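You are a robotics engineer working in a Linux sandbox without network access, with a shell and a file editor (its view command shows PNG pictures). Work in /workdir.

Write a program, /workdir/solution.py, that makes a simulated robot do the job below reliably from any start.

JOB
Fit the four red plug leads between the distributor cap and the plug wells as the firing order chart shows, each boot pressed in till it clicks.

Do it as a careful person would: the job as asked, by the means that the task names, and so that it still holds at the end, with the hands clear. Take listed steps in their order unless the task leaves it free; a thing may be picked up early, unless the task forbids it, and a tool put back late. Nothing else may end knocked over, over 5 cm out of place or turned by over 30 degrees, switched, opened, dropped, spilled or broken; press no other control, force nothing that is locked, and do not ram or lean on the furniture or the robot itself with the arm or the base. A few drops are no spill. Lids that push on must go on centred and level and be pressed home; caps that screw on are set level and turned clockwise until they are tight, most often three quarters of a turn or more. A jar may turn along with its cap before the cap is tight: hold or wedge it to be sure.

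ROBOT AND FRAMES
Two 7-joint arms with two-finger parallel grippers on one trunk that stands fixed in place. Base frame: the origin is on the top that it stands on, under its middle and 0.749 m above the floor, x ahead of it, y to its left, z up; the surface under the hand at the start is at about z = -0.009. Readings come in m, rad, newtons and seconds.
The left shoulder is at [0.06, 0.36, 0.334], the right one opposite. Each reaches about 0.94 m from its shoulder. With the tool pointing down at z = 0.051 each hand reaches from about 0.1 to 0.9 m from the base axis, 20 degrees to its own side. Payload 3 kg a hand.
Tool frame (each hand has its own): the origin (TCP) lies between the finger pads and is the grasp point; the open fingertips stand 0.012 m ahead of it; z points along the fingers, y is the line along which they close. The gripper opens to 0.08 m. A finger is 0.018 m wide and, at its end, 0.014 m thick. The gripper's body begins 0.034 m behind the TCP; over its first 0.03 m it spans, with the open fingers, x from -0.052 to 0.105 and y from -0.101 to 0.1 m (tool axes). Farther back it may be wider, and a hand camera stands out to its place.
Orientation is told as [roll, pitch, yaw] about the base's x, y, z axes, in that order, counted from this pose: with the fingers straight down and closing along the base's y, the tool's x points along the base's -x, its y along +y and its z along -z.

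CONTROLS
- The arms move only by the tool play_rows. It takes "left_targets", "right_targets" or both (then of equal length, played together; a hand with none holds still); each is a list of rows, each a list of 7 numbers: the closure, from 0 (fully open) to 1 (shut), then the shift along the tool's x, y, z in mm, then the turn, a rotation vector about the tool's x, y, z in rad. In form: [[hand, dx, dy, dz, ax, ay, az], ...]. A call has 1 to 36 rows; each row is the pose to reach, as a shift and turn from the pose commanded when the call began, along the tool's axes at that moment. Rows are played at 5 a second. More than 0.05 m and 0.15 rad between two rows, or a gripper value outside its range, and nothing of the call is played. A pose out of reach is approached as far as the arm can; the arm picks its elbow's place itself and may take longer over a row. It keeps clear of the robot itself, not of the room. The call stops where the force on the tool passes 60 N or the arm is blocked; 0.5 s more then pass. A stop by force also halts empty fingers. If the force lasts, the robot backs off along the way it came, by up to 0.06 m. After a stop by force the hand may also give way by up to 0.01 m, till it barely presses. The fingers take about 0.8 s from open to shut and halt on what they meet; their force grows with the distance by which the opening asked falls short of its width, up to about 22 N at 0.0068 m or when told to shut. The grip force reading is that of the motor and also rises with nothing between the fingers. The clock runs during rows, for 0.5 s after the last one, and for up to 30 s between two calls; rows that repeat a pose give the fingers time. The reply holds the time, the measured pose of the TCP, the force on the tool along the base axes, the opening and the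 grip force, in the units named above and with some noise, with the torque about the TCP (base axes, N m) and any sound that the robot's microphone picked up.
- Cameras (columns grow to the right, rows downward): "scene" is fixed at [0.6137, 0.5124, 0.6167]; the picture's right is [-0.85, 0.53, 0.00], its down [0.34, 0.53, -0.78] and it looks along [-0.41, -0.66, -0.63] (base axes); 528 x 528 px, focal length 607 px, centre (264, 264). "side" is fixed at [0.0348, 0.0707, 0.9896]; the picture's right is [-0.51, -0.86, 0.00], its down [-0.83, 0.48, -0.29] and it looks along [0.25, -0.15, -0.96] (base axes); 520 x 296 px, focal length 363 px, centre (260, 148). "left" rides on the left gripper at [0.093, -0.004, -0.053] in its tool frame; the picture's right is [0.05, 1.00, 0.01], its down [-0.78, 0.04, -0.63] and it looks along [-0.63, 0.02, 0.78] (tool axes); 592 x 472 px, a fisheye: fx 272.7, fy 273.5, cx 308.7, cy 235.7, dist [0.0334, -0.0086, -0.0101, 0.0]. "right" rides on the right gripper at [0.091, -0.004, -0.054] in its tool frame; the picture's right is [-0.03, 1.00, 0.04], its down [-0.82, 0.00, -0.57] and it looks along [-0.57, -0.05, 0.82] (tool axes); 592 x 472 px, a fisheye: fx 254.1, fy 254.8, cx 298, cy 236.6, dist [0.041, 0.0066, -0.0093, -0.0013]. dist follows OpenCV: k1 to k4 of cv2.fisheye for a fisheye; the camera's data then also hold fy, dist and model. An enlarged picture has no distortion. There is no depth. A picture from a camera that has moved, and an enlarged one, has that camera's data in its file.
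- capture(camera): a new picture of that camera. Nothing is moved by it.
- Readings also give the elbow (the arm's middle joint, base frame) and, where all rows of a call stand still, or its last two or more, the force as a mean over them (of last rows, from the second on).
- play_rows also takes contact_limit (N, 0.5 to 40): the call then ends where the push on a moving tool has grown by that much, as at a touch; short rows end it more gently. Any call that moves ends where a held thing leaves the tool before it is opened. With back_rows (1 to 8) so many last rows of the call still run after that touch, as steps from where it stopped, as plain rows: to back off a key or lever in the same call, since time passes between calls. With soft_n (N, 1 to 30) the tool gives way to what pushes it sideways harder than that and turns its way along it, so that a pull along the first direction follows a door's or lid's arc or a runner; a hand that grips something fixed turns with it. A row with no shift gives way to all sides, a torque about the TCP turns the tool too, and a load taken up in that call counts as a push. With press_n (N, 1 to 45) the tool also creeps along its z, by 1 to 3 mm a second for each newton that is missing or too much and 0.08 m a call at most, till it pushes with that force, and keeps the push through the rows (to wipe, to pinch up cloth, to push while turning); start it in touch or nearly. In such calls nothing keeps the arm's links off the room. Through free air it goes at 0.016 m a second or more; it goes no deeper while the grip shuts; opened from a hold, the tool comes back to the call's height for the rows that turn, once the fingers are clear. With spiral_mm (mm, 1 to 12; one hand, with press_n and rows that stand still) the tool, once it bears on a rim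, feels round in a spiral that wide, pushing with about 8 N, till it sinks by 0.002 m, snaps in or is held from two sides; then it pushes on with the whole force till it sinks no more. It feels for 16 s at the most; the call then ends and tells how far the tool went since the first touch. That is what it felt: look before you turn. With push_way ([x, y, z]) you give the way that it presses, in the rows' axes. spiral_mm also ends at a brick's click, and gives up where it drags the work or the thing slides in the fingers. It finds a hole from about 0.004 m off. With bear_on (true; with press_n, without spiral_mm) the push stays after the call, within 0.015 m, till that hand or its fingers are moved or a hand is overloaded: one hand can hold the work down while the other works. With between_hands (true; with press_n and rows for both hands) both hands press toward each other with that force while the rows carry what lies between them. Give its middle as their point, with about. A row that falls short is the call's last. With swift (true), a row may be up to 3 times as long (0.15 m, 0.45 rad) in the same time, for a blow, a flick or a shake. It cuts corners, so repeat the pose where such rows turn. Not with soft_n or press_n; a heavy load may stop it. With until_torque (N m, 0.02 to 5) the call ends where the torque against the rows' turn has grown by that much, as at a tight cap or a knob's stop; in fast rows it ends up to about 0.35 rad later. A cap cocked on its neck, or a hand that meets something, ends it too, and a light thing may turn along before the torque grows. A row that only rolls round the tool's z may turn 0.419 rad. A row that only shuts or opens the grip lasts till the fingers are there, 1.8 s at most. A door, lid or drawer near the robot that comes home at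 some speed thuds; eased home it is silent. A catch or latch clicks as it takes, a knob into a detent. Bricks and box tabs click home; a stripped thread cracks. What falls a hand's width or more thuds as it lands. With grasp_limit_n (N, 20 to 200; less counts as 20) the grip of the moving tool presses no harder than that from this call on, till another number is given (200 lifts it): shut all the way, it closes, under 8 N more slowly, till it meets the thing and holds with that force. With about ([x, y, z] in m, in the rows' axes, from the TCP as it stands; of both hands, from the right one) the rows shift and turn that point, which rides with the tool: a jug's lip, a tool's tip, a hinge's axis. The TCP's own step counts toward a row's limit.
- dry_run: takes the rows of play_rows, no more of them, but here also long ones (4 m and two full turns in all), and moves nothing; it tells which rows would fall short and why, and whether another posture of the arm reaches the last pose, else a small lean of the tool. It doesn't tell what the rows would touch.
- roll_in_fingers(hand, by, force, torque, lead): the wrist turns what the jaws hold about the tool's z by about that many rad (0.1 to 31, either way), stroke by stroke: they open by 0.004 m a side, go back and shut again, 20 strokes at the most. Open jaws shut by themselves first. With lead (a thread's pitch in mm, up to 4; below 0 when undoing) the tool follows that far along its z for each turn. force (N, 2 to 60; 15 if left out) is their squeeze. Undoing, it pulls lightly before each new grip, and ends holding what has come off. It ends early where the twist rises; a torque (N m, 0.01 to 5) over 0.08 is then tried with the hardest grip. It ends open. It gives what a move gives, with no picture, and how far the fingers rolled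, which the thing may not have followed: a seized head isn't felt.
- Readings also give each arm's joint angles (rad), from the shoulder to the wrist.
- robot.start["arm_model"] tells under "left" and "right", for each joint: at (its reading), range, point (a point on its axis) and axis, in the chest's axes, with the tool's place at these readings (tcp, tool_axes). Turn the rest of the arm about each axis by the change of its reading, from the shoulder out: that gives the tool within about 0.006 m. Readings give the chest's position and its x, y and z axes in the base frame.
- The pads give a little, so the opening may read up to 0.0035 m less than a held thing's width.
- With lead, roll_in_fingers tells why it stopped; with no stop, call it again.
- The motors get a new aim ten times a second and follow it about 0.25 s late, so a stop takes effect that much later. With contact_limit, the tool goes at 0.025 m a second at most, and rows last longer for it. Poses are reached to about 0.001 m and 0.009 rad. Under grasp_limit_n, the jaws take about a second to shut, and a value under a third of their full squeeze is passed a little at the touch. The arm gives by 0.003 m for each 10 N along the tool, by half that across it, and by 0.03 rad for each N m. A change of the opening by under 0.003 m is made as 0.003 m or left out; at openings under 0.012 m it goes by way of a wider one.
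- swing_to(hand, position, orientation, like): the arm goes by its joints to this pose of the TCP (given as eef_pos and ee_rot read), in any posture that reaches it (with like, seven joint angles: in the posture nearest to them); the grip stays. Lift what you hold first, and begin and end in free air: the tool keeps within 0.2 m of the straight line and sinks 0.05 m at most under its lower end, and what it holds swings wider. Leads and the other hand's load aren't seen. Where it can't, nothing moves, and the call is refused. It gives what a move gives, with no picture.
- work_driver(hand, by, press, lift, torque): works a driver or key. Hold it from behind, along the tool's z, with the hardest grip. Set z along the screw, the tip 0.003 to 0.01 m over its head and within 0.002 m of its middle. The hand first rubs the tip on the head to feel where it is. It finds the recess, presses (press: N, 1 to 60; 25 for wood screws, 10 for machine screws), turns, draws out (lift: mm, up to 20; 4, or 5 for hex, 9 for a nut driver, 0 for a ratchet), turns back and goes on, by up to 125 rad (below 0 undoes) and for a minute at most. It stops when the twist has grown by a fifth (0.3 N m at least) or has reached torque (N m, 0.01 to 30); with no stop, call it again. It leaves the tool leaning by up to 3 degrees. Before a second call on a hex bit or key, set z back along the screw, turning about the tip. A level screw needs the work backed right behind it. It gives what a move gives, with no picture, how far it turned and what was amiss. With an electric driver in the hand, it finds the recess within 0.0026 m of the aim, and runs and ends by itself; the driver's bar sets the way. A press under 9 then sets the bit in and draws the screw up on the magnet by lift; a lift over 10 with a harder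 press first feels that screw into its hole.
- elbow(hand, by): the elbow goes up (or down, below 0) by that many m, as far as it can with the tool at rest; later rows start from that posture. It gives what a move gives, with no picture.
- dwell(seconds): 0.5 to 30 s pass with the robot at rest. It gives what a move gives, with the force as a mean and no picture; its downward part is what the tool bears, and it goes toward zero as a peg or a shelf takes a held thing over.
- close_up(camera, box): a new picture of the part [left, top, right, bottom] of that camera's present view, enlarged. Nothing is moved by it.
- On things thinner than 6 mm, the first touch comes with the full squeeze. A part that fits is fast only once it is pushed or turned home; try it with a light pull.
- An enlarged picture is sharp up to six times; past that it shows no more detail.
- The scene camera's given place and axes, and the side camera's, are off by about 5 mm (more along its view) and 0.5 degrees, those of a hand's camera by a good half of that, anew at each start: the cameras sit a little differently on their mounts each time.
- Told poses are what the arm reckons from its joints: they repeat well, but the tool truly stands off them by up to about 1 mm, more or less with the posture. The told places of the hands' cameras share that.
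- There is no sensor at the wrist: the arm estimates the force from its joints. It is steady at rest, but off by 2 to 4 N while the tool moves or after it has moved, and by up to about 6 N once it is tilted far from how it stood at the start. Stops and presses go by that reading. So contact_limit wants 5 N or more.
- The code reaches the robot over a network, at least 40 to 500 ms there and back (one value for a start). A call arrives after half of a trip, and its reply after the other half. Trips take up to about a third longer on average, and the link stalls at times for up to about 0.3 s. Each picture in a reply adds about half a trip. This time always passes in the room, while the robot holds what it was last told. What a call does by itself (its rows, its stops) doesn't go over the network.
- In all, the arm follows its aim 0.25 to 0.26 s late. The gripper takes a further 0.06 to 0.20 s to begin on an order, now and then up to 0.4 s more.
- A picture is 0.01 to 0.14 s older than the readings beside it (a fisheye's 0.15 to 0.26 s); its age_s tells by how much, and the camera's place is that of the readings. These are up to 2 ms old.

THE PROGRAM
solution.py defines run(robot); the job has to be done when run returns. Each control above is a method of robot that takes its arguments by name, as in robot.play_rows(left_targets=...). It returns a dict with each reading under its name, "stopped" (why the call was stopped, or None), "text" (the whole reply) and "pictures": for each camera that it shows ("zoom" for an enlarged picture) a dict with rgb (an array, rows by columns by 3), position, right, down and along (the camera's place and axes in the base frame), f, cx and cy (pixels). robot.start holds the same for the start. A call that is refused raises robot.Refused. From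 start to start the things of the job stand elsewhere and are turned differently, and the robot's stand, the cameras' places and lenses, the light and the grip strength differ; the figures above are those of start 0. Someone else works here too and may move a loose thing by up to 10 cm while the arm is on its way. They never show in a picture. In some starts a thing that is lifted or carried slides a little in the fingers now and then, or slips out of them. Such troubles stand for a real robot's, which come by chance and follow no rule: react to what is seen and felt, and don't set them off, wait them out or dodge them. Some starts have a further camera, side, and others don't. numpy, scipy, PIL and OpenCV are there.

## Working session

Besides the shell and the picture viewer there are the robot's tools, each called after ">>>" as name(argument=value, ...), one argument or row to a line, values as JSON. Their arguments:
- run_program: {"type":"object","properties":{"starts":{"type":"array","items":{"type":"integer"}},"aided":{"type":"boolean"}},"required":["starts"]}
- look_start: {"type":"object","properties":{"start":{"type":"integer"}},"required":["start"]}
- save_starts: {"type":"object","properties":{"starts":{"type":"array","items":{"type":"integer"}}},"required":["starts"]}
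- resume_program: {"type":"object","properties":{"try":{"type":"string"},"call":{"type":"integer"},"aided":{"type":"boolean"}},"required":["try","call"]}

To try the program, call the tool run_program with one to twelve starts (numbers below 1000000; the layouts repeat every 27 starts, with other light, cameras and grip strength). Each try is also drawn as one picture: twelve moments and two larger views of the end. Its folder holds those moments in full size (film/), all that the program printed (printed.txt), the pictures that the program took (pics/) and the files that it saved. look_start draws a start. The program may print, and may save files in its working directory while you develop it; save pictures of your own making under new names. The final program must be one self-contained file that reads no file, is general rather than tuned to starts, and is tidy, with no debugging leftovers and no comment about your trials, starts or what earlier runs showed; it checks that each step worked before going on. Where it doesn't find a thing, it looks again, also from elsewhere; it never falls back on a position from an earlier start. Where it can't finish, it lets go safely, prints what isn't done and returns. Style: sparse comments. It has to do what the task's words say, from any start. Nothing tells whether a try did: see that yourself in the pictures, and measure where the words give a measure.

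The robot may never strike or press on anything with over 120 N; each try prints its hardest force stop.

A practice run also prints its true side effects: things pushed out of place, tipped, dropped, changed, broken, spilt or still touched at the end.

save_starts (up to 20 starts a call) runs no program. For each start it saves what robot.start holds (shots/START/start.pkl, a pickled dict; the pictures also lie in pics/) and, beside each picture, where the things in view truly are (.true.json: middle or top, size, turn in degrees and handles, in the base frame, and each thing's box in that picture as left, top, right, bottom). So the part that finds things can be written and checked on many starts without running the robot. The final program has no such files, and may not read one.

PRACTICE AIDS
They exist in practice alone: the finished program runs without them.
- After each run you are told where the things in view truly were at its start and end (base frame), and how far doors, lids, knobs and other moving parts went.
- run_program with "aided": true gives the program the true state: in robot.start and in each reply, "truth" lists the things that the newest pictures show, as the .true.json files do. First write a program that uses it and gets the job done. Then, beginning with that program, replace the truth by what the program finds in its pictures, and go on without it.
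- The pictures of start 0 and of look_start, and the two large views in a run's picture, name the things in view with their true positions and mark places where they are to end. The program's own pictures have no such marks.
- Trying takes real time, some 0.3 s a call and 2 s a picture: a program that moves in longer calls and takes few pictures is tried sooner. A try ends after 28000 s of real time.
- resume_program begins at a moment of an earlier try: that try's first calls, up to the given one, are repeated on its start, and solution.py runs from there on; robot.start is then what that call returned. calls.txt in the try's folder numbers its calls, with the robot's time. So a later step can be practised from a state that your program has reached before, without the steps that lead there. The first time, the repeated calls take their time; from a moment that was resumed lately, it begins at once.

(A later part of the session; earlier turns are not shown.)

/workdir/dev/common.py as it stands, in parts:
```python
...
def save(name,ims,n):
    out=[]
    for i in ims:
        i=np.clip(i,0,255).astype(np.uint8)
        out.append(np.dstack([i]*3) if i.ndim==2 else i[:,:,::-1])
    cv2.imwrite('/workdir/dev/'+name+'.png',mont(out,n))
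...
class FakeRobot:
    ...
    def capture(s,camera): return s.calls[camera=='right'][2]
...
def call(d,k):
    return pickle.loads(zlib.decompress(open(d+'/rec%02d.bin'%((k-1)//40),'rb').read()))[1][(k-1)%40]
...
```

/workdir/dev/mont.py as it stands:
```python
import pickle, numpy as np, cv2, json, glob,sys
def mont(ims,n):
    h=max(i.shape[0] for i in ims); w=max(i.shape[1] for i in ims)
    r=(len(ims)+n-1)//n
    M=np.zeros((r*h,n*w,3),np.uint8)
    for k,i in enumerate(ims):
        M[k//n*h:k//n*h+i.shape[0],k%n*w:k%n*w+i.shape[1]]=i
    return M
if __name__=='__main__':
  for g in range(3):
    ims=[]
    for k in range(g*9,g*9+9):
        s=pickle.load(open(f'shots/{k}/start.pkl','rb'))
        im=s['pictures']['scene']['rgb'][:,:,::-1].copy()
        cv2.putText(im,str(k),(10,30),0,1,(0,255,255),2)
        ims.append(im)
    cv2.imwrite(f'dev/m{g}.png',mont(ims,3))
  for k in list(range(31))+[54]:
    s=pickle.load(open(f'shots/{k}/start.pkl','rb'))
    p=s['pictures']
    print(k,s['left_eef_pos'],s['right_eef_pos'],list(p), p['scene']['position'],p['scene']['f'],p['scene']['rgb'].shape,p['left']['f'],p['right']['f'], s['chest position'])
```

```bash
cd /workdir && python3 dev/sum.py 036_start145 036_start146 036_start142 | cut -c1-175 | head -42; echo; awk '/^PLAN .* h4/,/^SCAN/' runs/036_start146/dbg.txt | grep -E '^(PRESS|HELD)|heard' | cut -c1-60,170-420 | head -14; echo; awk '/^PLAN .* h3/,/^SCAN/' runs/036_start145/dbg.txt | grep -E '^(PRESS|HELD)' | head -14; grep -B3 -A2 'force' runs/036_start147/dbg.txt | grep -B3 -A2 'stopped' | sed 's/ q \[[^]]*\]//' | cut -c1-260 | head -12; grep -h -o 'heard: [a-z ,]*' runs/03*/dbg.txt | sort | uniq -c
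```

```text
== 036_start145
0) llllssss -- -- -- -- | h6 s (-8,24,0) l c4.0 g1.3 sl57 ro0 sk15 az-57 #56 H2(.44,1mm,-22°) T:the boot cannot be brought upright over 
1) llllssss -- -- -- -- | h6 s (-8,24,0) l c6.0 g3.6 sl57 ro0 sk15 az-57 #107 P!
2) llllsss 6- -- -- -- | h3 l (-7,-19,4) l c2.3 g0.3 sl50 ro18 sk0 az70 #154 P21!
3) lllsss 63 -- -- -- | h5 s (-14,4,0) l c6.4 g2.9 sl64 ro3 sk28 az-57 #208 H1(.28,5mm,0°) H2(.48,6mm,0°) P!
4) lllss 63 5- -- -- | h2 l (-1,-19,4) l c3.2 g0.7 sl64 ro0 sk0 az0 #268 P21!
5) llss 63 52 -- -- | h7 s (-17,22,0) l c7.6 g1.0 sl57 ro0 sk0 az-70 #329 P!
6) lls 63 52 7- -- | h1 l (-15,-17,4) l c4.0 g0.8 sl50 ro-3 sk15 az0 #386 P33!
7) ls 63 52 71 -- | h- s (-26,23,0) l c9.7 g3.9 sl128 ro0 sk50 az-96 #453 T:the fingers did not close on the lead
8) ls 63 52 71 -- | h- s (-27,23,0) l c10.8 g4.6 sl130 ro0 sk3 az-94 #489
9) ls 63 52 71 -- | h4 s (-10,30,0) l c4.0 g0.3 sl50 ro0 sk0 az-57 #532 P!
10) l 63 52 71* 4- | h0 l (-13,-9,4) r c5.6 g0.3 sl50 ro18 sk0 az6 #586 P21!
11)  63 52(0.42) 71 40
cpu 310 rssMB 539
== 036_start146
0) llllssss -- -- --* -- | h5 s (-11,24,0) l c2.6 g0.2 sl50 ro0 sk0 az-70 #55 P14!
1) llllsss 5- -- --* -- | h2 l (-7,-15,3) l c3.1 g0.1 sl50 ro0 sk0 az70 #102 P!
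2) lllsss 52 -- --* -- | h6 s (-15,19,0) l c3.4 g1.0 sl50 ro0 sk0 az-6 #155 P14!
3) lllss 52 6- --* -- | h3 l (-10,-19,3) r c7.7 g2.4 sl50 ro40 sk-28 az70 #215 H1(.71,7mm,4°) RG H1(.71,7mm,0°) RG H2(.50,8mm,-5°) P14!
4) llss 52 63 --* -- | h4 s (-17,30,0) r c2.7 g0.7 sl57 ro0 sk0 az-57 #280 P!
5) lls 52 63 4- --* | h0 l (-24,-7,3) l c3.9 g1.1 sl64 ro29 sk0 az-17 #334 P14!
6) ls 52 63 40 -- | h7 s (-24,20,0) l c3.2 g0.3 sl50 ro0 sk0 az-12 #400 P21!
7) l 52 63 40 7- | h- l (-15,-17,3) l c7.8 g1.1 sl52 ro-25 sk0 az-90 #472
8) l 52 63 40 7- | h1 l (-25,-14,2) l c5.6 g1.1 sl50 ro7 sk-15 az0 #516 P21!
9)  52 63 40 71
cpu 263 rssMB 545
== 036_start142
0) llllssss -- -- -- -- | h5 s (-9,28,0) r c3.8 g1.0 sl64 ro0 sk0 az36 #55 H1(.27,-1mm,-6°) P21!
1) llllsss 5- -- -- -- | h2 l (-6,-15,4) l c3.0 g0.4 sl50 ro-27 sk0 az70 #111 P21!
2) lllsss 52 -- -- -- | h6 s (-23,16,0) r c3.5 g0.7 sl57 ro0 sk0 az36 #165 P14!
3) lllss 52 6- -- -- | h3 l (-8,-16,4) l c2.9 g0.7 sl50 ro-12 sk15 az70 #224 P21!
4) llss 52 63 -- -- | h- s (-16,21,0) r c7.9 g3.2 sl87 ro0 sk4 az95 #277
5) llss 52 63 -- -- | h4 s (-21,18,0) r c2.8 g0.3 sl50 ro0 sk0 az-70 #320 P21!
6) lls 52 63 4- --* | h0 l (-13,-14,3) l c3.5 g0.7 sl64 ro0 sk0 az-17 #370 P21!
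7) ls 52 63 40 -- | h7 s (-13,21,0) r c3.8 g1.0 sl64 ro0 sk0 az28 #427 P14!
8) l 52 63 40 7- | h1 l (-12,-20,3) r c6.6 g2.3 sl50 ro40 sk-28 az6 #489 H1(.68,6mm,0°) RG H1(.62,10mm,-7°) RG H2(.62,6mm,-8°) H2(.28,0mm,-8°) T:the boot cannot be brought upr
9) l 52 63 40 7- | h1 l (-13,-21,3) l c6.0 g2.5 sl64 ro35 sk0 az-12 #584 P27!
10)  52 63 40 71
cpu 303 rssMB 532

HELD 1 0.31 tip [-1.7 -1.5 -0.4] tilt [-1.2 -3.3]
HELD 2 0.40 tip [ 0.4 -0.5  0.3] tilt [ 0.4 -0.4]
#308 play_rows right 618.7 [0.3819, 0.0731, 0.091] F [-1.6,  [-0.0004, -0.0001, -0.0045] heard: snap stopped in row 11 (right hand): it sank and bears again, or is held from two sides; the commanded pose is now the measured one
PRESS0 heard: snap [-0.5  0.7  2.9]

HELD 1 0.46 tip [-0.2  0.5  0.9] tilt [-0.3  1.1]
HELD 2 0.46 tip [ 0.6 -0.3  0.5] tilt [ 0.4 -0.6]
PRESS0  [-0.6  0.1 12.1]
PRESS 14  [-0.3  0.  11.8] [-0.1 -0.3] [ 1.  3. 12.]
PRESS 21 heard: snap [-0.1  0.   2. ] [ 0.2 -0.3] [ 3.  2. 12.]
PRESS 4 heard: snap [0.4 0.  2.1] [-0.2  0.5] [ 1. -3.  3.]
PRE 0.86 [-0.2  0.1 -0. ] [ 0.0166 -0.0015 -0.0116]
#60 play_rows left 117.2 [0.3264, 0.1972, 0.0292] F [2.2, 0.8, 1.9] w 0.0357 
#61 play_rows left 120.0 [0.3276, 0.1975, 0.0086] F [0.3, 2.2, 4.3] w 0.0357 
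#62 play_rows left 122.7 [0.3275, 0.1967, 0.0087] F [1.2, 0.9, 1.1] w 0.0157  stopped in row 2 (left hand): the force on the tool passed its limit at 67 N (the readings are from after the stop); the commanded pose is now the measured one
WIDTH -0.0022771300645537777 0.017977130064553776
#63 close_up left [185, 235, 392, 442]
--
#397 swing_to right 827.0 [0.2852, 0.1785, 0.0857] F [2.4, 2.3, -3.0] w 0.0161 dq 0.01
#398 swing_to right 828.0 [0.262, 0.1782, 0.0755] F [0.2, 4.5, -2.0] w 0.0161 dq 0.02
#399 swing_to right 829.1 [0.24, 0.1778, 0.0602] F [0.9, 2.1, -2.5] w 0.0161 dq 0.02
#400 play_rows right 832.9 [0.2398, 0.1782, 0.0147] F [-0.4, 3.7, -1.3] w 0.0161  stopped in row 15 (right hand): the force on the tool changed by as much as was asked; the commanded pose now lies on the row's line, as far along as the tool got
#401 play_rows right 834.6 [0.2398, 0.1782, 0.0146] F [0.0, 3.2, -1.9] w 0.035 
    102 heard: snap
    246 heard: snap 
     42 heard: snap stopped in row 
      1 heard: thud
```

```bash
cd /workdir && grep -m1 '^PLAN' runs/036_start147/dbg.txt; grep -A4 '^#62 ' runs/036_start147/dbg.txt | tail -3 | cut -c1-150; grep -h 'passed its limit' runs/*/dbg.txt | sed 's/ q \[[^]]*\]//' | cut -c1-200 | head; python3 - <<'E'
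exec(open('/workdir/dev/common.py').read())
d='runs/036_start147'
ims=[]
for k in (59,63):
    n,kw,o=call(d,k); ims.append(cv2.resize(o['pictures']['zoom']['rgb'],(400,400)))
print(call(d,62)[1], call(d,61)[2]['text'][-300:])
save('v',ims,2)
E
cat > solution.py <<'E'
import numpy as np
from scipy.spatial.transform import Rotation
def run(robot):
    r = robot.start; h = "right"
    R = Rotation.from_euler("xyz", r[h + "_ee_rot"]).as_matrix() @ np.diag([-1, 1, -1])
    for f in (12, 20, 30, 4):
        r = robot.play_rows(right_targets=[[1, 0, 0, 0, 0, 0, 0]] * 9, press_n=f, push_way=(R.T @ [0, 0, -1]).tolist())
        t = robot.capture(camera="left")["truth"]
        print(f, r[h + "_eef_pos"], r[h + "_ft_force"], [x["middle"] for x in t if "short" in str(x) and x.get("middle", [0, 0, 0])[2] > .05], [l for l in r["text"].splitlines() if "heard" in l])
E
```

```text
PLAN 0 h5 short [-0.135  0.213  0.009] [0.09 1.   0.02] l c3.8 g1.6 sl57 ro0 sk15 az-45 #55
#63 close_up left [185, 235, 392, 442]
HELD 1 0.27 tip [-1.5 -0.5  0.9] tilt [-1.7 -2. ]
#64 play_rows left 128.3 [0.3267, 0.1969, 0.0688] F [2.2, -0.9, 0.2] w 0.0157 q [ 0.49  0.18  0.2   2.66 -0.56  0.86 -0.21] 
#188 play_rows right 329.9 [0.4677, 0.0665, 0.1007] F [-0.2, 1.6, 2.6] w 0.0157  heard: snap stopped in row 9 (right hand): the force on the tool passed its limit at 60 N (the readings are from after 
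#62 play_rows left 122.7 [0.3275, 0.1967, 0.0087] F [1.2, 0.9, 1.1] w 0.0157  stopped in row 2 (left hand): the force on the tool passed its limit at 67 N (the readings are from after the stop); the cTraceback (most recent call last):
  File "<stdin>", line 5, in <module>
KeyError: 'pictures'
```

View /workdir/dev/v.png

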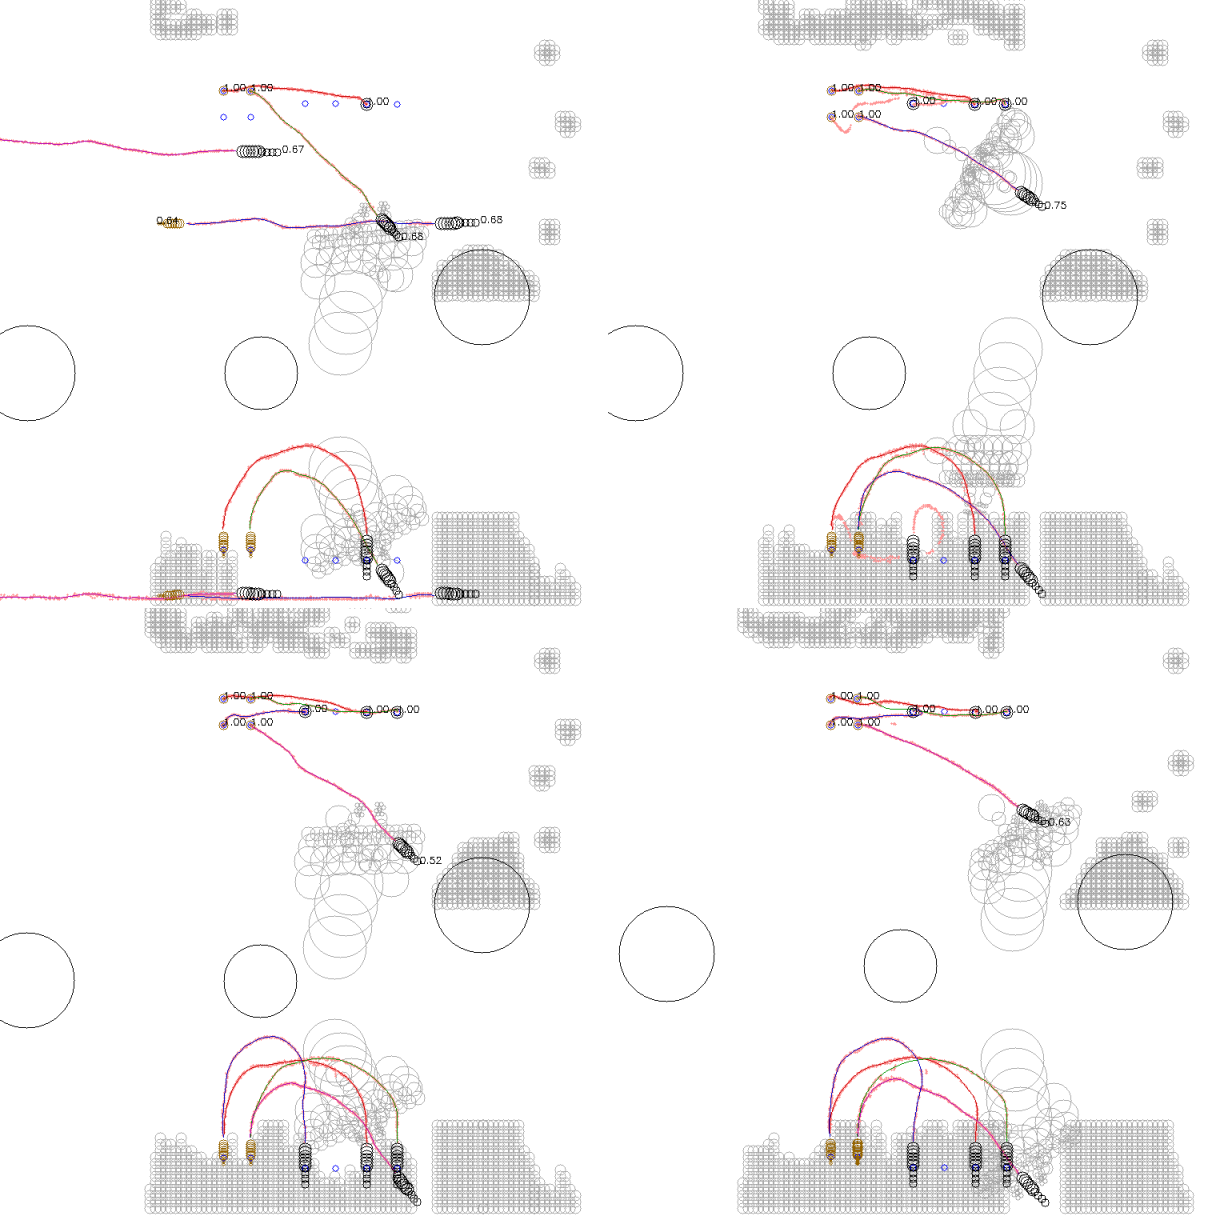

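>>> resume_program(
  try="036_start146",
  call=308,
  aided=true,
)

```text
start 146: the program ran to its end; ended at 631 s after 8 calls; force stops 0; side effects: ig lead1 tower is still touched; picture: runs/037_start146/film.png
truly, at the start (base frame, m): plug lead middle [0.187, 0.056, 0.001]; short lead boot middle [0.258, 0.262, 0.0], turned -17.0 degrees; long lead boot middle [0.086, -0.15, 0.002], turned 153.0 degrees; plug lead middle [0.169, -0.046, -0.002]; short lead boot middle [0.171, 0.172, 0.0], turned -3.0 degrees; long lead boot middle [0.171, -0.277, 0.002], turned 0.0 degrees; plug lead middle [0.241, -0.07, -0.002]; short lead boot middle [0.259, 0.147, 0.0], turned -5.0 degrees; long lead boot middle [0.221, -0.3, 0.002], turned -5.0 degrees; plug lead middle [0.29, -0.018, -0.002]; short lead boot middle [0.305, 0.199, 0.0], turned -4.0 degrees; long lead boot middle [0.272, -0.248, 0.002], turned -4.0 degrees; firing order chart middle [0.587, -0.027, 0.119], turned -101.0 degrees; shimmed tappet middle [0.424, -0.483, 0.005], turned -138.0 degrees; camshaft middle [0.307, -0.548, 0.035], turned 173.0 degrees
truly, at the end (base frame, m): plug lead middle [0.276, -0.012, 0.142]; short lead boot middle [0.385, 0.067, 0.082], turned 5.0 degrees; long lead boot middle [0.136, -0.112, 0.022], turned 119.0 degrees; plug lead middle [0.169, -0.046, -0.002]; short lead boot middle [0.171, 0.172, 0.0], turned -3.0 degrees; long lead boot middle [0.171, -0.277, 0.002], turned 0.0 degrees; plug lead middle [0.398, -0.102, 0.179]; short lead boot middle [0.423, 0.019, 0.082], turned 10.0 degrees; long lead boot middle [0.375, -0.21, 0.059], turned 132.0 degrees; plug lead middle [0.409, -0.053, 0.181]; short lead boot middle [0.428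, 0.061, 0.082], turned -54.0 degrees; long lead boot middle [0.381, -0.161, 0.059], turned -118.0 degrees; firing order chart middle [0.587, -0.027, 0.119], turned -101.0 degrees
12 [0.3818, 0.0731, 0.0897] [-3.7, -4.0, 12.0] [] []
20 [0.3818, 0.0732, 0.0897] [-5.3, -6.6, 21.1] [] []
30 [0.3819, 0.0733, 0.0897] [-6.5, -8.9, 30.0] [] []
4 [0.3819, 0.0731, 0.0897] [-2.8, -1.6, 3.4] [] []
```

```bash
cd /workdir && ls && cat dev/mk.sh && cat dev/clean.py && wc -l dev/parts/*
```

```text
dev
pics
runs
shots
solution.py
start0
cd /workdir; cat dev/parts/*.py dev/dbg.py > solution.py; python3 -c "import solution"
import glob,re
s=''.join(open(f).read() for f in sorted(glob.glob('/workdir/dev/parts/*.py')))
out=[l for l in s.split('\n') if not re.match(r'\s*(dbg\(|keep\(|A = frame\()',l)]
s='\n'.join(out).replace('for turn_number in range','for _ in range').replace('''    except Trouble as trouble:
        if rig.width''','''    except Trouble:
        if rig.width''')
open('/workdir/solution.py','w').write(s)
compile(s,'s','exec'); print(len(out),'lines')
   160 dev/parts/00_geo.py
    60 dev/parts/10_stand.py
    68 dev/parts/15_holes.py
    74 dev/parts/17_chart.py
   453 dev/parts/20_see.py
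    91 dev/parts/40_arm.py
    41 dev/parts/45_room.py
   324 dev/parts/50_rig.py
   173 dev/parts/60_survey.py
   319 dev/parts/70_plan.py
   321 dev/parts/80_act.py
  2084 total
```

```bash
cd /workdir && cat dev/parts/80_act*
```

```text
# ---------------------------------------------------------------- handling a boot

def look_in_hand(rig, hand, held, cameras, strict=True):
    """Where the boot really sits in the fingers."""
    if rig.width(hand) < 2 * held.kind.radius - 0.005:
        raise Trouble("the boot slipped out of the fingers")
    pose = rig.pose(hand)
    views = [rig.zoom(camera, pose.world(held.at(0.4 * held.kind.length)), 0.8 * held.kind.length) for camera in cameras]
    for view in views:
        features(view)
        view.pose = pose.inverse().then(view.pose)
    seen = measure_held(views, held)
    A = frame(held.way, [0, 1, 0])
    dbg("HELD", len(views), "%.2f" % seen.score, "tip", ((seen.tip - held.tip) @ A * 1000).round(1), "tilt", np.degrees(seen.way @ A)[:2].round(1))
    keep("held%03d" % len(rig.robot.calls), (views, held, seen, pose))
    if seen.score < 0.12 and strict:
        raise Trouble("the boot is not seen in the fingers")
    return seen if seen.score >= 0.12 else held


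def drift(rig, hand, boot):
    """How far a boot is off its expected place, as far as one camera can tell."""
    view = rig.zoom(hand, boot.middle, 0.06)
    seen = fit_boot([view], boot, 0.003, 0.025)
    sight = unit(boot.middle - view.pose.p)
    shift = across(seen.middle - boot.middle, sight)
    dbg("PRE", "%.2f" % seen.score, (shift * 1000).round(1), seen.way - boot.way)
    keep("pre%03d" % len(rig.robot.calls), (view, boot, seen))
    if seen.score < 0.3 or norm(shift) > 0.008:
        raise Trouble("the boot is no longer where it was")
    lying = boot.middle[2] < rig.stand.table + 2 * boot.kind.radius
    return shift - lying * sight * shift[2] / min(sight[2], -0.5)


def close_on(rig, plan):
    excess = rig.grip(plan.hand, 0) - plan.grasp.thickness
    dbg("WIDTH", excess, plan.grasp.thickness)
    if not -0.005 < excess < (0.8 * plan.grasp.thickness if plan.hole is None else 0.005):
        rig.jams += excess > 0 and plan.grasp.skew > 0.2
        raise Trouble("the fingers did not close on the lead")


def settle_grip(rig, plan):
    """Closing may squeeze a boot along its axis; take it anew till it sits as planned."""
    hand, held = plan.hand, plan.grasp.held
    for _ in range(2):
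        slip = (look_in_hand(rig, hand, held, [hand], strict=False).middle - held.middle) @ held.way
        if -0.002 < slip < 0.006:
            return
        dbg("REGRIP", round(slip * 1000, 1))
        pose = rig.pose(hand)
        rig.grip(hand, rig.width(hand) + 0.007)
        rig.slide(hand, pose.shifted(slip * pose.R @ held.way), step=0.003, contact_limit=8)
        close_on(rig, plan)


def pick_up(rig, plan):
    hand, grasp = plan.hand, plan.grasp
    rig.park(other_hand(hand))
    rig.grip(hand, grasp.opening)
    if not rig.travel(hand, plan.path[:1]):
        raise Trouble("no free way to the lead")
    goal = grasp.pose.shifted(drift(rig, hand, plan.boot) if grasp.on_boot else 0)
    if rig.slide(hand, goal.shifted(0.35 * (grasp.above.p - grasp.pose.p)), step=0.012):
        raise Trouble("the hand met something on its way down")
    rig.ease(hand, goal)
    if norm(rig.pose(hand).p - goal.p) > 0.005:
        raise Trouble("the hand did not get down to the lead")
    close_on(rig, plan)
    if plan.hole is not None:
        settle_grip(rig, plan)
    if rig.slide(hand, grasp.above, step=0.005, contact_limit=15):
        raise Trouble("the lead was lost while lifting it")


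def carry(rig, plan):
    try:
        rig.follow(plan.hand, plan.path[1:])
    except Trouble:
        if norm(rig.pose(plan.hand).p - plan.grasp.above.p) < 0.02:
            rig.ease(plan.hand, plan.grasp.pose)
        raise
    if rig.width(plan.hand) < 0.002:
        raise Trouble("the lead slipped out of the fingers")


def hover(rig, hand, held, mouth, height):
    """Hold the boot upright with its tip at that height over a hole; gives the pose that has it home."""
    for swerve in (0, 0.1, -0.1, 0.2, -0.2, 0.35, -0.35, 0.5, -0.5):
        pose = rig.pose(hand)
        seat = seat_pose(held, mouth, turn(swerve * UP) @ heading_of(pose))
        heights = [max(height, (pose.world(held.tip)[2] - mouth[2] + height) / 2), height]
        stages = [seat.shifted((held.kind.plug + h) * UP) for h in heights]
        has_room = hand_costs(rig, hand, [seat.shifted(0.003 * UP)], [rig.width(hand)], -0.003)[0] < np.inf
        if has_room and rig.can_slide(hand, *stages, seat.shifted(-0.01 * UP)):
            rig.insist(rig.slide(hand, *stages, step=0.005, contact_limit=20))
            return seat
    raise Trouble("the boot cannot be brought upright over its hole")


def bear_on(rig, hand, held, seat, rest, forces):
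    """Push on a boot in its hole with one force after the other, or pull (below 0), yielding to side loads and tilt."""
    upright = seat.R
    for force in forces:
        pose, (load, torque) = rig.pose(hand), rig.wrench(hand) - rest
        lever = pose.R @ held.at(0.3 * held.kind.plug)
        tilt = across(torque - np.cross(lever, load), UP)
        upright = turn(0.035 * max(0, norm(tilt) - 0.1) * unit(tilt)) @ upright
        tight = abs(force) > 45
        twists = tight * 0.06 * np.array([0, 1, 1, -1, -1, 1, 1, 0, 0])
        spins = across(turn_of(upright @ pose.R.T), UP) + twists[:, None] * UP
        shift = 0.00013 * across(load, UP) - tight * 0.00017 * (force - rig.wrench(hand)[0, 2]) * UP
        options = {} if tight else dict(press_n=abs(force), push_way=(pose.R.T @ -UP * np.sign(force)).tolist())
        rig.play(hand, [Pose(turn(spin) @ pose.R, pose.p + shift - np.cross(spin, lever)) for spin in spins], **options)
        A = frame(UP, heading_of(seat))
        dbg("PRESS", force, rig.sounds, ((rig.pose(hand).p - seat.p) @ A * 1000).round(1), np.degrees(turn_of(rig.pose(hand).R @ seat.R.T) @ A)[:2].round(1), ((rig.wrench(hand) - rest)[0] @ A).round())
        yield force, rig.pose(hand).p[2] - seat.p[2]


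def press(rig, hand, held, seat):
    """Feel for the hole and push the boot in till it clicks, or else draw it out again; tells whether it clicked."""
    rig.sounds, rest, plug = "", rig.wrench(hand), held.kind.plug
    rig.play(hand, [rig.pose(hand)] * 11, press_n=12, spiral_mm=4, push_way=(seat.R.T @ -UP).tolist())
    off = rig.pose(hand).p - seat.p
    dbg("PRESS0", rig.sounds, (off @ frame(UP, heading_of(seat)) * 1000).round(1))
    if "snap" not in rig.sounds and norm(off[:2]) < 0.0075 and off[2] < plug + 0.002:
        for force, height in bear_on(rig, hand, held, seat, rest, [14, 21, 27, 33, 39, 45, 45] + [50] * 10):
            if "snap" in rig.sounds or height < -0.006 or (force > 25 and height > plug - 0.003):
                break
        for _, height in bear_on(rig, hand, held, seat, rest, [4, -6, -12, -18, -25, -32, -39, -45] + [-48] * 10):
            if "snap" in rig.sounds or height > plug:
                break
    return "snap" in rig.sounds


def insert(rig, plan, cameras):
    hand, held, mouth = plan.hand, plan.grasp.held, rig.stand.holes[plan.hole]
    for _ in range(3):
        held = look_in_hand(rig, hand, held, cameras)
        if norm(rig.pose(hand).R @ held.way + UP) > 0.06:
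            hover(rig, hand, held, mouth, 0.04)
            held = look_in_hand(rig, hand, held, cameras)
        seat = hover(rig, hand, held, mouth, 0.003)
        if press(rig, hand, held, seat):
            return Boot(held.kind, mouth - held.kind.plug * UP, -UP, 1.0, plan.hole)
        keep("fail%03d" % len(rig.robot.calls), [rig.zoom(c, mouth, 0.045) for c in cameras])
        pose = rig.pose(hand)
        clear = pose.shifted((seat.p[2] - pose.p[2] + held.kind.plug + 0.04) * UP)
        rig.insist(rig.slide(hand, clear, step=0.005, contact_limit=20))
    raise Trouble("the boot did not click")


def arch(first, second, length, play):
    """Spheres that cover the cable from a boot to its mate, which is dragged along if it is loose."""
    t, span = np.linspace(0, 1, 30)[:, None], across(second.root - first.root, UP)
    end = second.root - (not second.seated) * max(0, norm(span) - 0.65 * length) * unit(span)
    for lever in np.arange(0.02, 0.4, 0.01):
        line = ((1 - t) ** 2 * (1 + 2 * t) * first.root + t ** 2 * (3 - 2 * t) * end
                - 3 * lever * t * (1 - t) * ((1 - t) * first.way + t * second.seated * second.way))
        if norm(np.diff(line, axis=0)).sum() > length:
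            break
    return np.hstack([line, CABLE_RADIUS + play * (4 * t * (1 - t) if second.seated else t)])


def fit(rig, lead, plan, seated):
    """Press the held boot home under the other hand's camera, or else take it back to the bench."""
    hand, other, boot = plan.hand, other_hand(plan.hand), plan.grasp.held.moved(rig.pose(plan.hand))
    cable = arch(boot, lead.mate(boot), lead.length, 0.07)
    try:
        watched = rig.watch(other, boot.at(0.005), heading_of(plan.goal), cable)
        seated.append(insert(rig, plan, HANDS if watched else [hand]))
    except Trouble as trouble:
        dbg("TROUBLE0", trouble)
        if rig.width(hand) > 0.002:
            rig.insist(rig.slide(hand, rig.arms[hand].pose(plan.path[-1]), step=0.005, contact_limit=20))
            with rig.minding(cable):
                rig.park(other)
            rig.follow(hand, plan.path[-2::-1])
            rig.ease(hand, plan.grasp.pose)
        raise
    rig.hard = np.vstack([rig.hard, seated[-1].balls()])
    with rig.minding(cable):
        rig.park(other)


def withdraw(rig, hand, opening, away):
    """Let go and move the hand out into free air."""
    rig.grip(hand, max(opening, rig.width(hand) + 0.009))
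    backward = -rig.pose(hand).R[:, 2]
    rig.back_off(hand, 0.035, backward)
    narrow, wide = hand_costs(rig, hand, [rig.pose(hand)] * 2, [rig.width(hand), 0.06], 0)
    if wide < narrow + 0.5:
        rig.grip(hand, 0.06)
    rig.back_off(hand, 0.06, backward + 0.5 * UP + away)
    rig.rise(hand)


# ---------------------------------------------------------------- the job

def next_steps(bench, wiring, seated):
    """The (lead, boot, hole) that could be done next."""
    filled = {boot.hole for boot in seated}
    for _, tower, well in wiring:
        if tower not in filled:
            return [(lead, lead.short, tower) for lead in bench.leads
                    if not lead.short.seated and lead.long.hole == (well if well in filled else None)]
        if well not in filled:
            return [(lead, lead.long, well) for lead in bench.leads if lead.short.hole == tower and not lead.long.seated]
    return []


def shifting_plans(rig, lead, places):
    plans = (plan_shifting(rig, hand, lead, end, places) for hand in HANDS for end in (lead.short, lead.long))
    return [plan for plan in plans if plan]


def untangling(rig, bench):
    """(cost, lead, plan) for drawing away a loose lead that pins a half fitted one."""
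    found = []
    for lead in (lead for lead in bench.leads if lead.short.seated != lead.long.seated):
        for other, first in bench.covering(lead):
            rig.hard, rig.soft = bench.obstacles(other)
            places = [] if other.short.seated else list(drawing_places(rig, other, lead.course[first]))
            found += [(plan.cost, other, plan) for plan in shifting_plans(rig, other, places)]
    return found


def advancing(rig, bench, steps, shifts):
    """(cost, lead, plan) for fitting a boot, or else for laying it where it can be taken better.

    Leads on top come first, and of them those beside the stand, which the fitted ones would shut in.
    """
    def burden(step):
        return round(bench.burden(step[0]), 1)

    found = []
    for _, group in itertools.groupby(sorted(steps, key=burden), key=burden):
        group = list(group)
        for lead, boot, hole in group:
            rig.hard, rig.soft = bench.obstacles(lead)
            urgency = 4 * (rig.stand.pose.local(boot.middle)[0] > -0.12) * (len(group) > 1)
            plans = (plan_fitting(rig, hand, boot, lead.mate(boot), hole, lead.line) for hand in HANDS if boot.score > 0.3)
            found += [(plan.cost - urgency, lead, plan) for plan in plans if plan]
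        for lead, boot, hole in group if all(cost > EASY + 3 * shifts for cost, _, _ in found) else ():
            rig.hard, rig.soft = bench.obstacles(lead)
            plans = shifting_plans(rig, lead, resting_places(rig, lead, boot, hole))
            found += [(plan.cost + 1 + 3 * shifts, lead, plan) for plan in plans]
        if any(cost < 2 * EASY + 1 for cost, _, _ in found):
            break
    return found


def choose(rig, bench, steps, shifts):
    """The lead to take next and the plan for it; `shifts` counts the moves since a boot was last fitted."""
    found = (shifts < 3 and untangling(rig, bench)) or advancing(rig, bench, steps, shifts)
    rig.hard, rig.soft = bench.obstacles()
    if not found:
        raise Trouble("no way to take the next boot" if steps else "the next lead was not made out")
    return min(found, key=lambda item: item[0])[1:]


def carry_out(rig, bench, lead, plan, seated):
    hand, mate, count = plan.hand, lead.mate(plan.boot), len(seated)
    try:
        pick_up(rig, plan)
        rig.hard, rig.soft = bench.obstacles(lead)
        carry(rig, plan)
        if plan.hole is None:
            rig.ease(hand, plan.goal)
        else:
            fit(rig, lead, plan, seated)
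    finally:
        if rig.closure[hand] == 1 or norm(rig.pose(hand).p - plan.grasp.pose.p) < 0.05:
            boot, home = plan.grasp.held.moved(rig.pose(hand)), len(seated) > count
            if home or mate.seated:
                rig.soft = np.vstack([rig.soft, arch(boot, mate, lead.length, 0.01)])
            rig.soft[:, 3] += 0.03 * ramp(rig.soft[:, 2] - rig.stand.table, 0.12, 0.22)
            withdraw(rig, hand, 0 if home else plan.grasp.opening + 0.004, 0.5 * unit(across(boot.root - mate.root, UP)))


def work(rig, wiring, seated):
    setbacks, shifts, lengths = 0, 0, []
    for turn_number in range(36):
        plan = None
        try:
            views = scan(rig, 0.012 * min(1 + setbacks, 4))
            dbg("CHECK", [round(float(seat_score(views, boot)), 2) for boot in seated])
            seated[:] = [boot for boot in seated if seat_score(views, boot) > 0.35]
            bench = study(views, rig.stand, seated, wiring, lengths)
            rig.hard, rig.soft = bench.obstacles()
            keep("scan%02d" % turn_number, dict(views=views, stand=rig.stand, seated=seated, boots=bench.boots, cloud=bench.cloud, leads=bench.leads, call=len(rig.robot.calls)))
            dbg("SCAN", turn_number, len(views), " ".join("%s%.2f" % (b.kind.name[0], b.score) for b in bench.boots if not b.seated), [(l.short.hole, l.long.hole, round(float(l.length), 3), int(np.ceil(bench.burden(l)))) for l in bench.leads])
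            del views
            if len(seated) == 8 or setbacks == 6:
                return
            lead, plan = choose(rig, bench, next_steps(bench, wiring, seated), shifts)
            dbg("PLAN", turn_number, "h%s" % plan.hole, plan.boot.kind.name, rig.stand.pose.local(plan.boot.middle).round(3), plan.boot.way.round(2), describe(plan, rig.stand), "#%d" % len(rig.robot.calls))
            carry_out(rig, bench, lead, plan, seated)
            setbacks, shifts = 0, (shifts + 1) * (plan.hole is None)
        except (Trouble, rig.robot.Refused) as trouble:
            dbg("TROUBLE", trouble)
            print("Looking again: %s." % trouble)
            setbacks += 1
            rig.failed += [plan] if plan else []


def run(robot):
    rig, wiring, seated = Rig(robot), [], []
    try:
        wiring = survey(rig)
        work(rig, wiring, seated)
        for hand in HANDS:
            rig.park(hand)
    except (Trouble, robot.Refused) as trouble:
        print("Stopped: %s." % trouble)
    filled = {boot.hole for boot in seated}
    missing = ["%s %d" % (name, number) for number, *holes in sorted(wiring)
               for name, hole in zip(("tower", "well"), holes) if hole not in filled]
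    print("All four leads are fitted." if len(filled) == 8 else "Not done: no boot in %s." % (", ".join(missing) or "any hole"))
```

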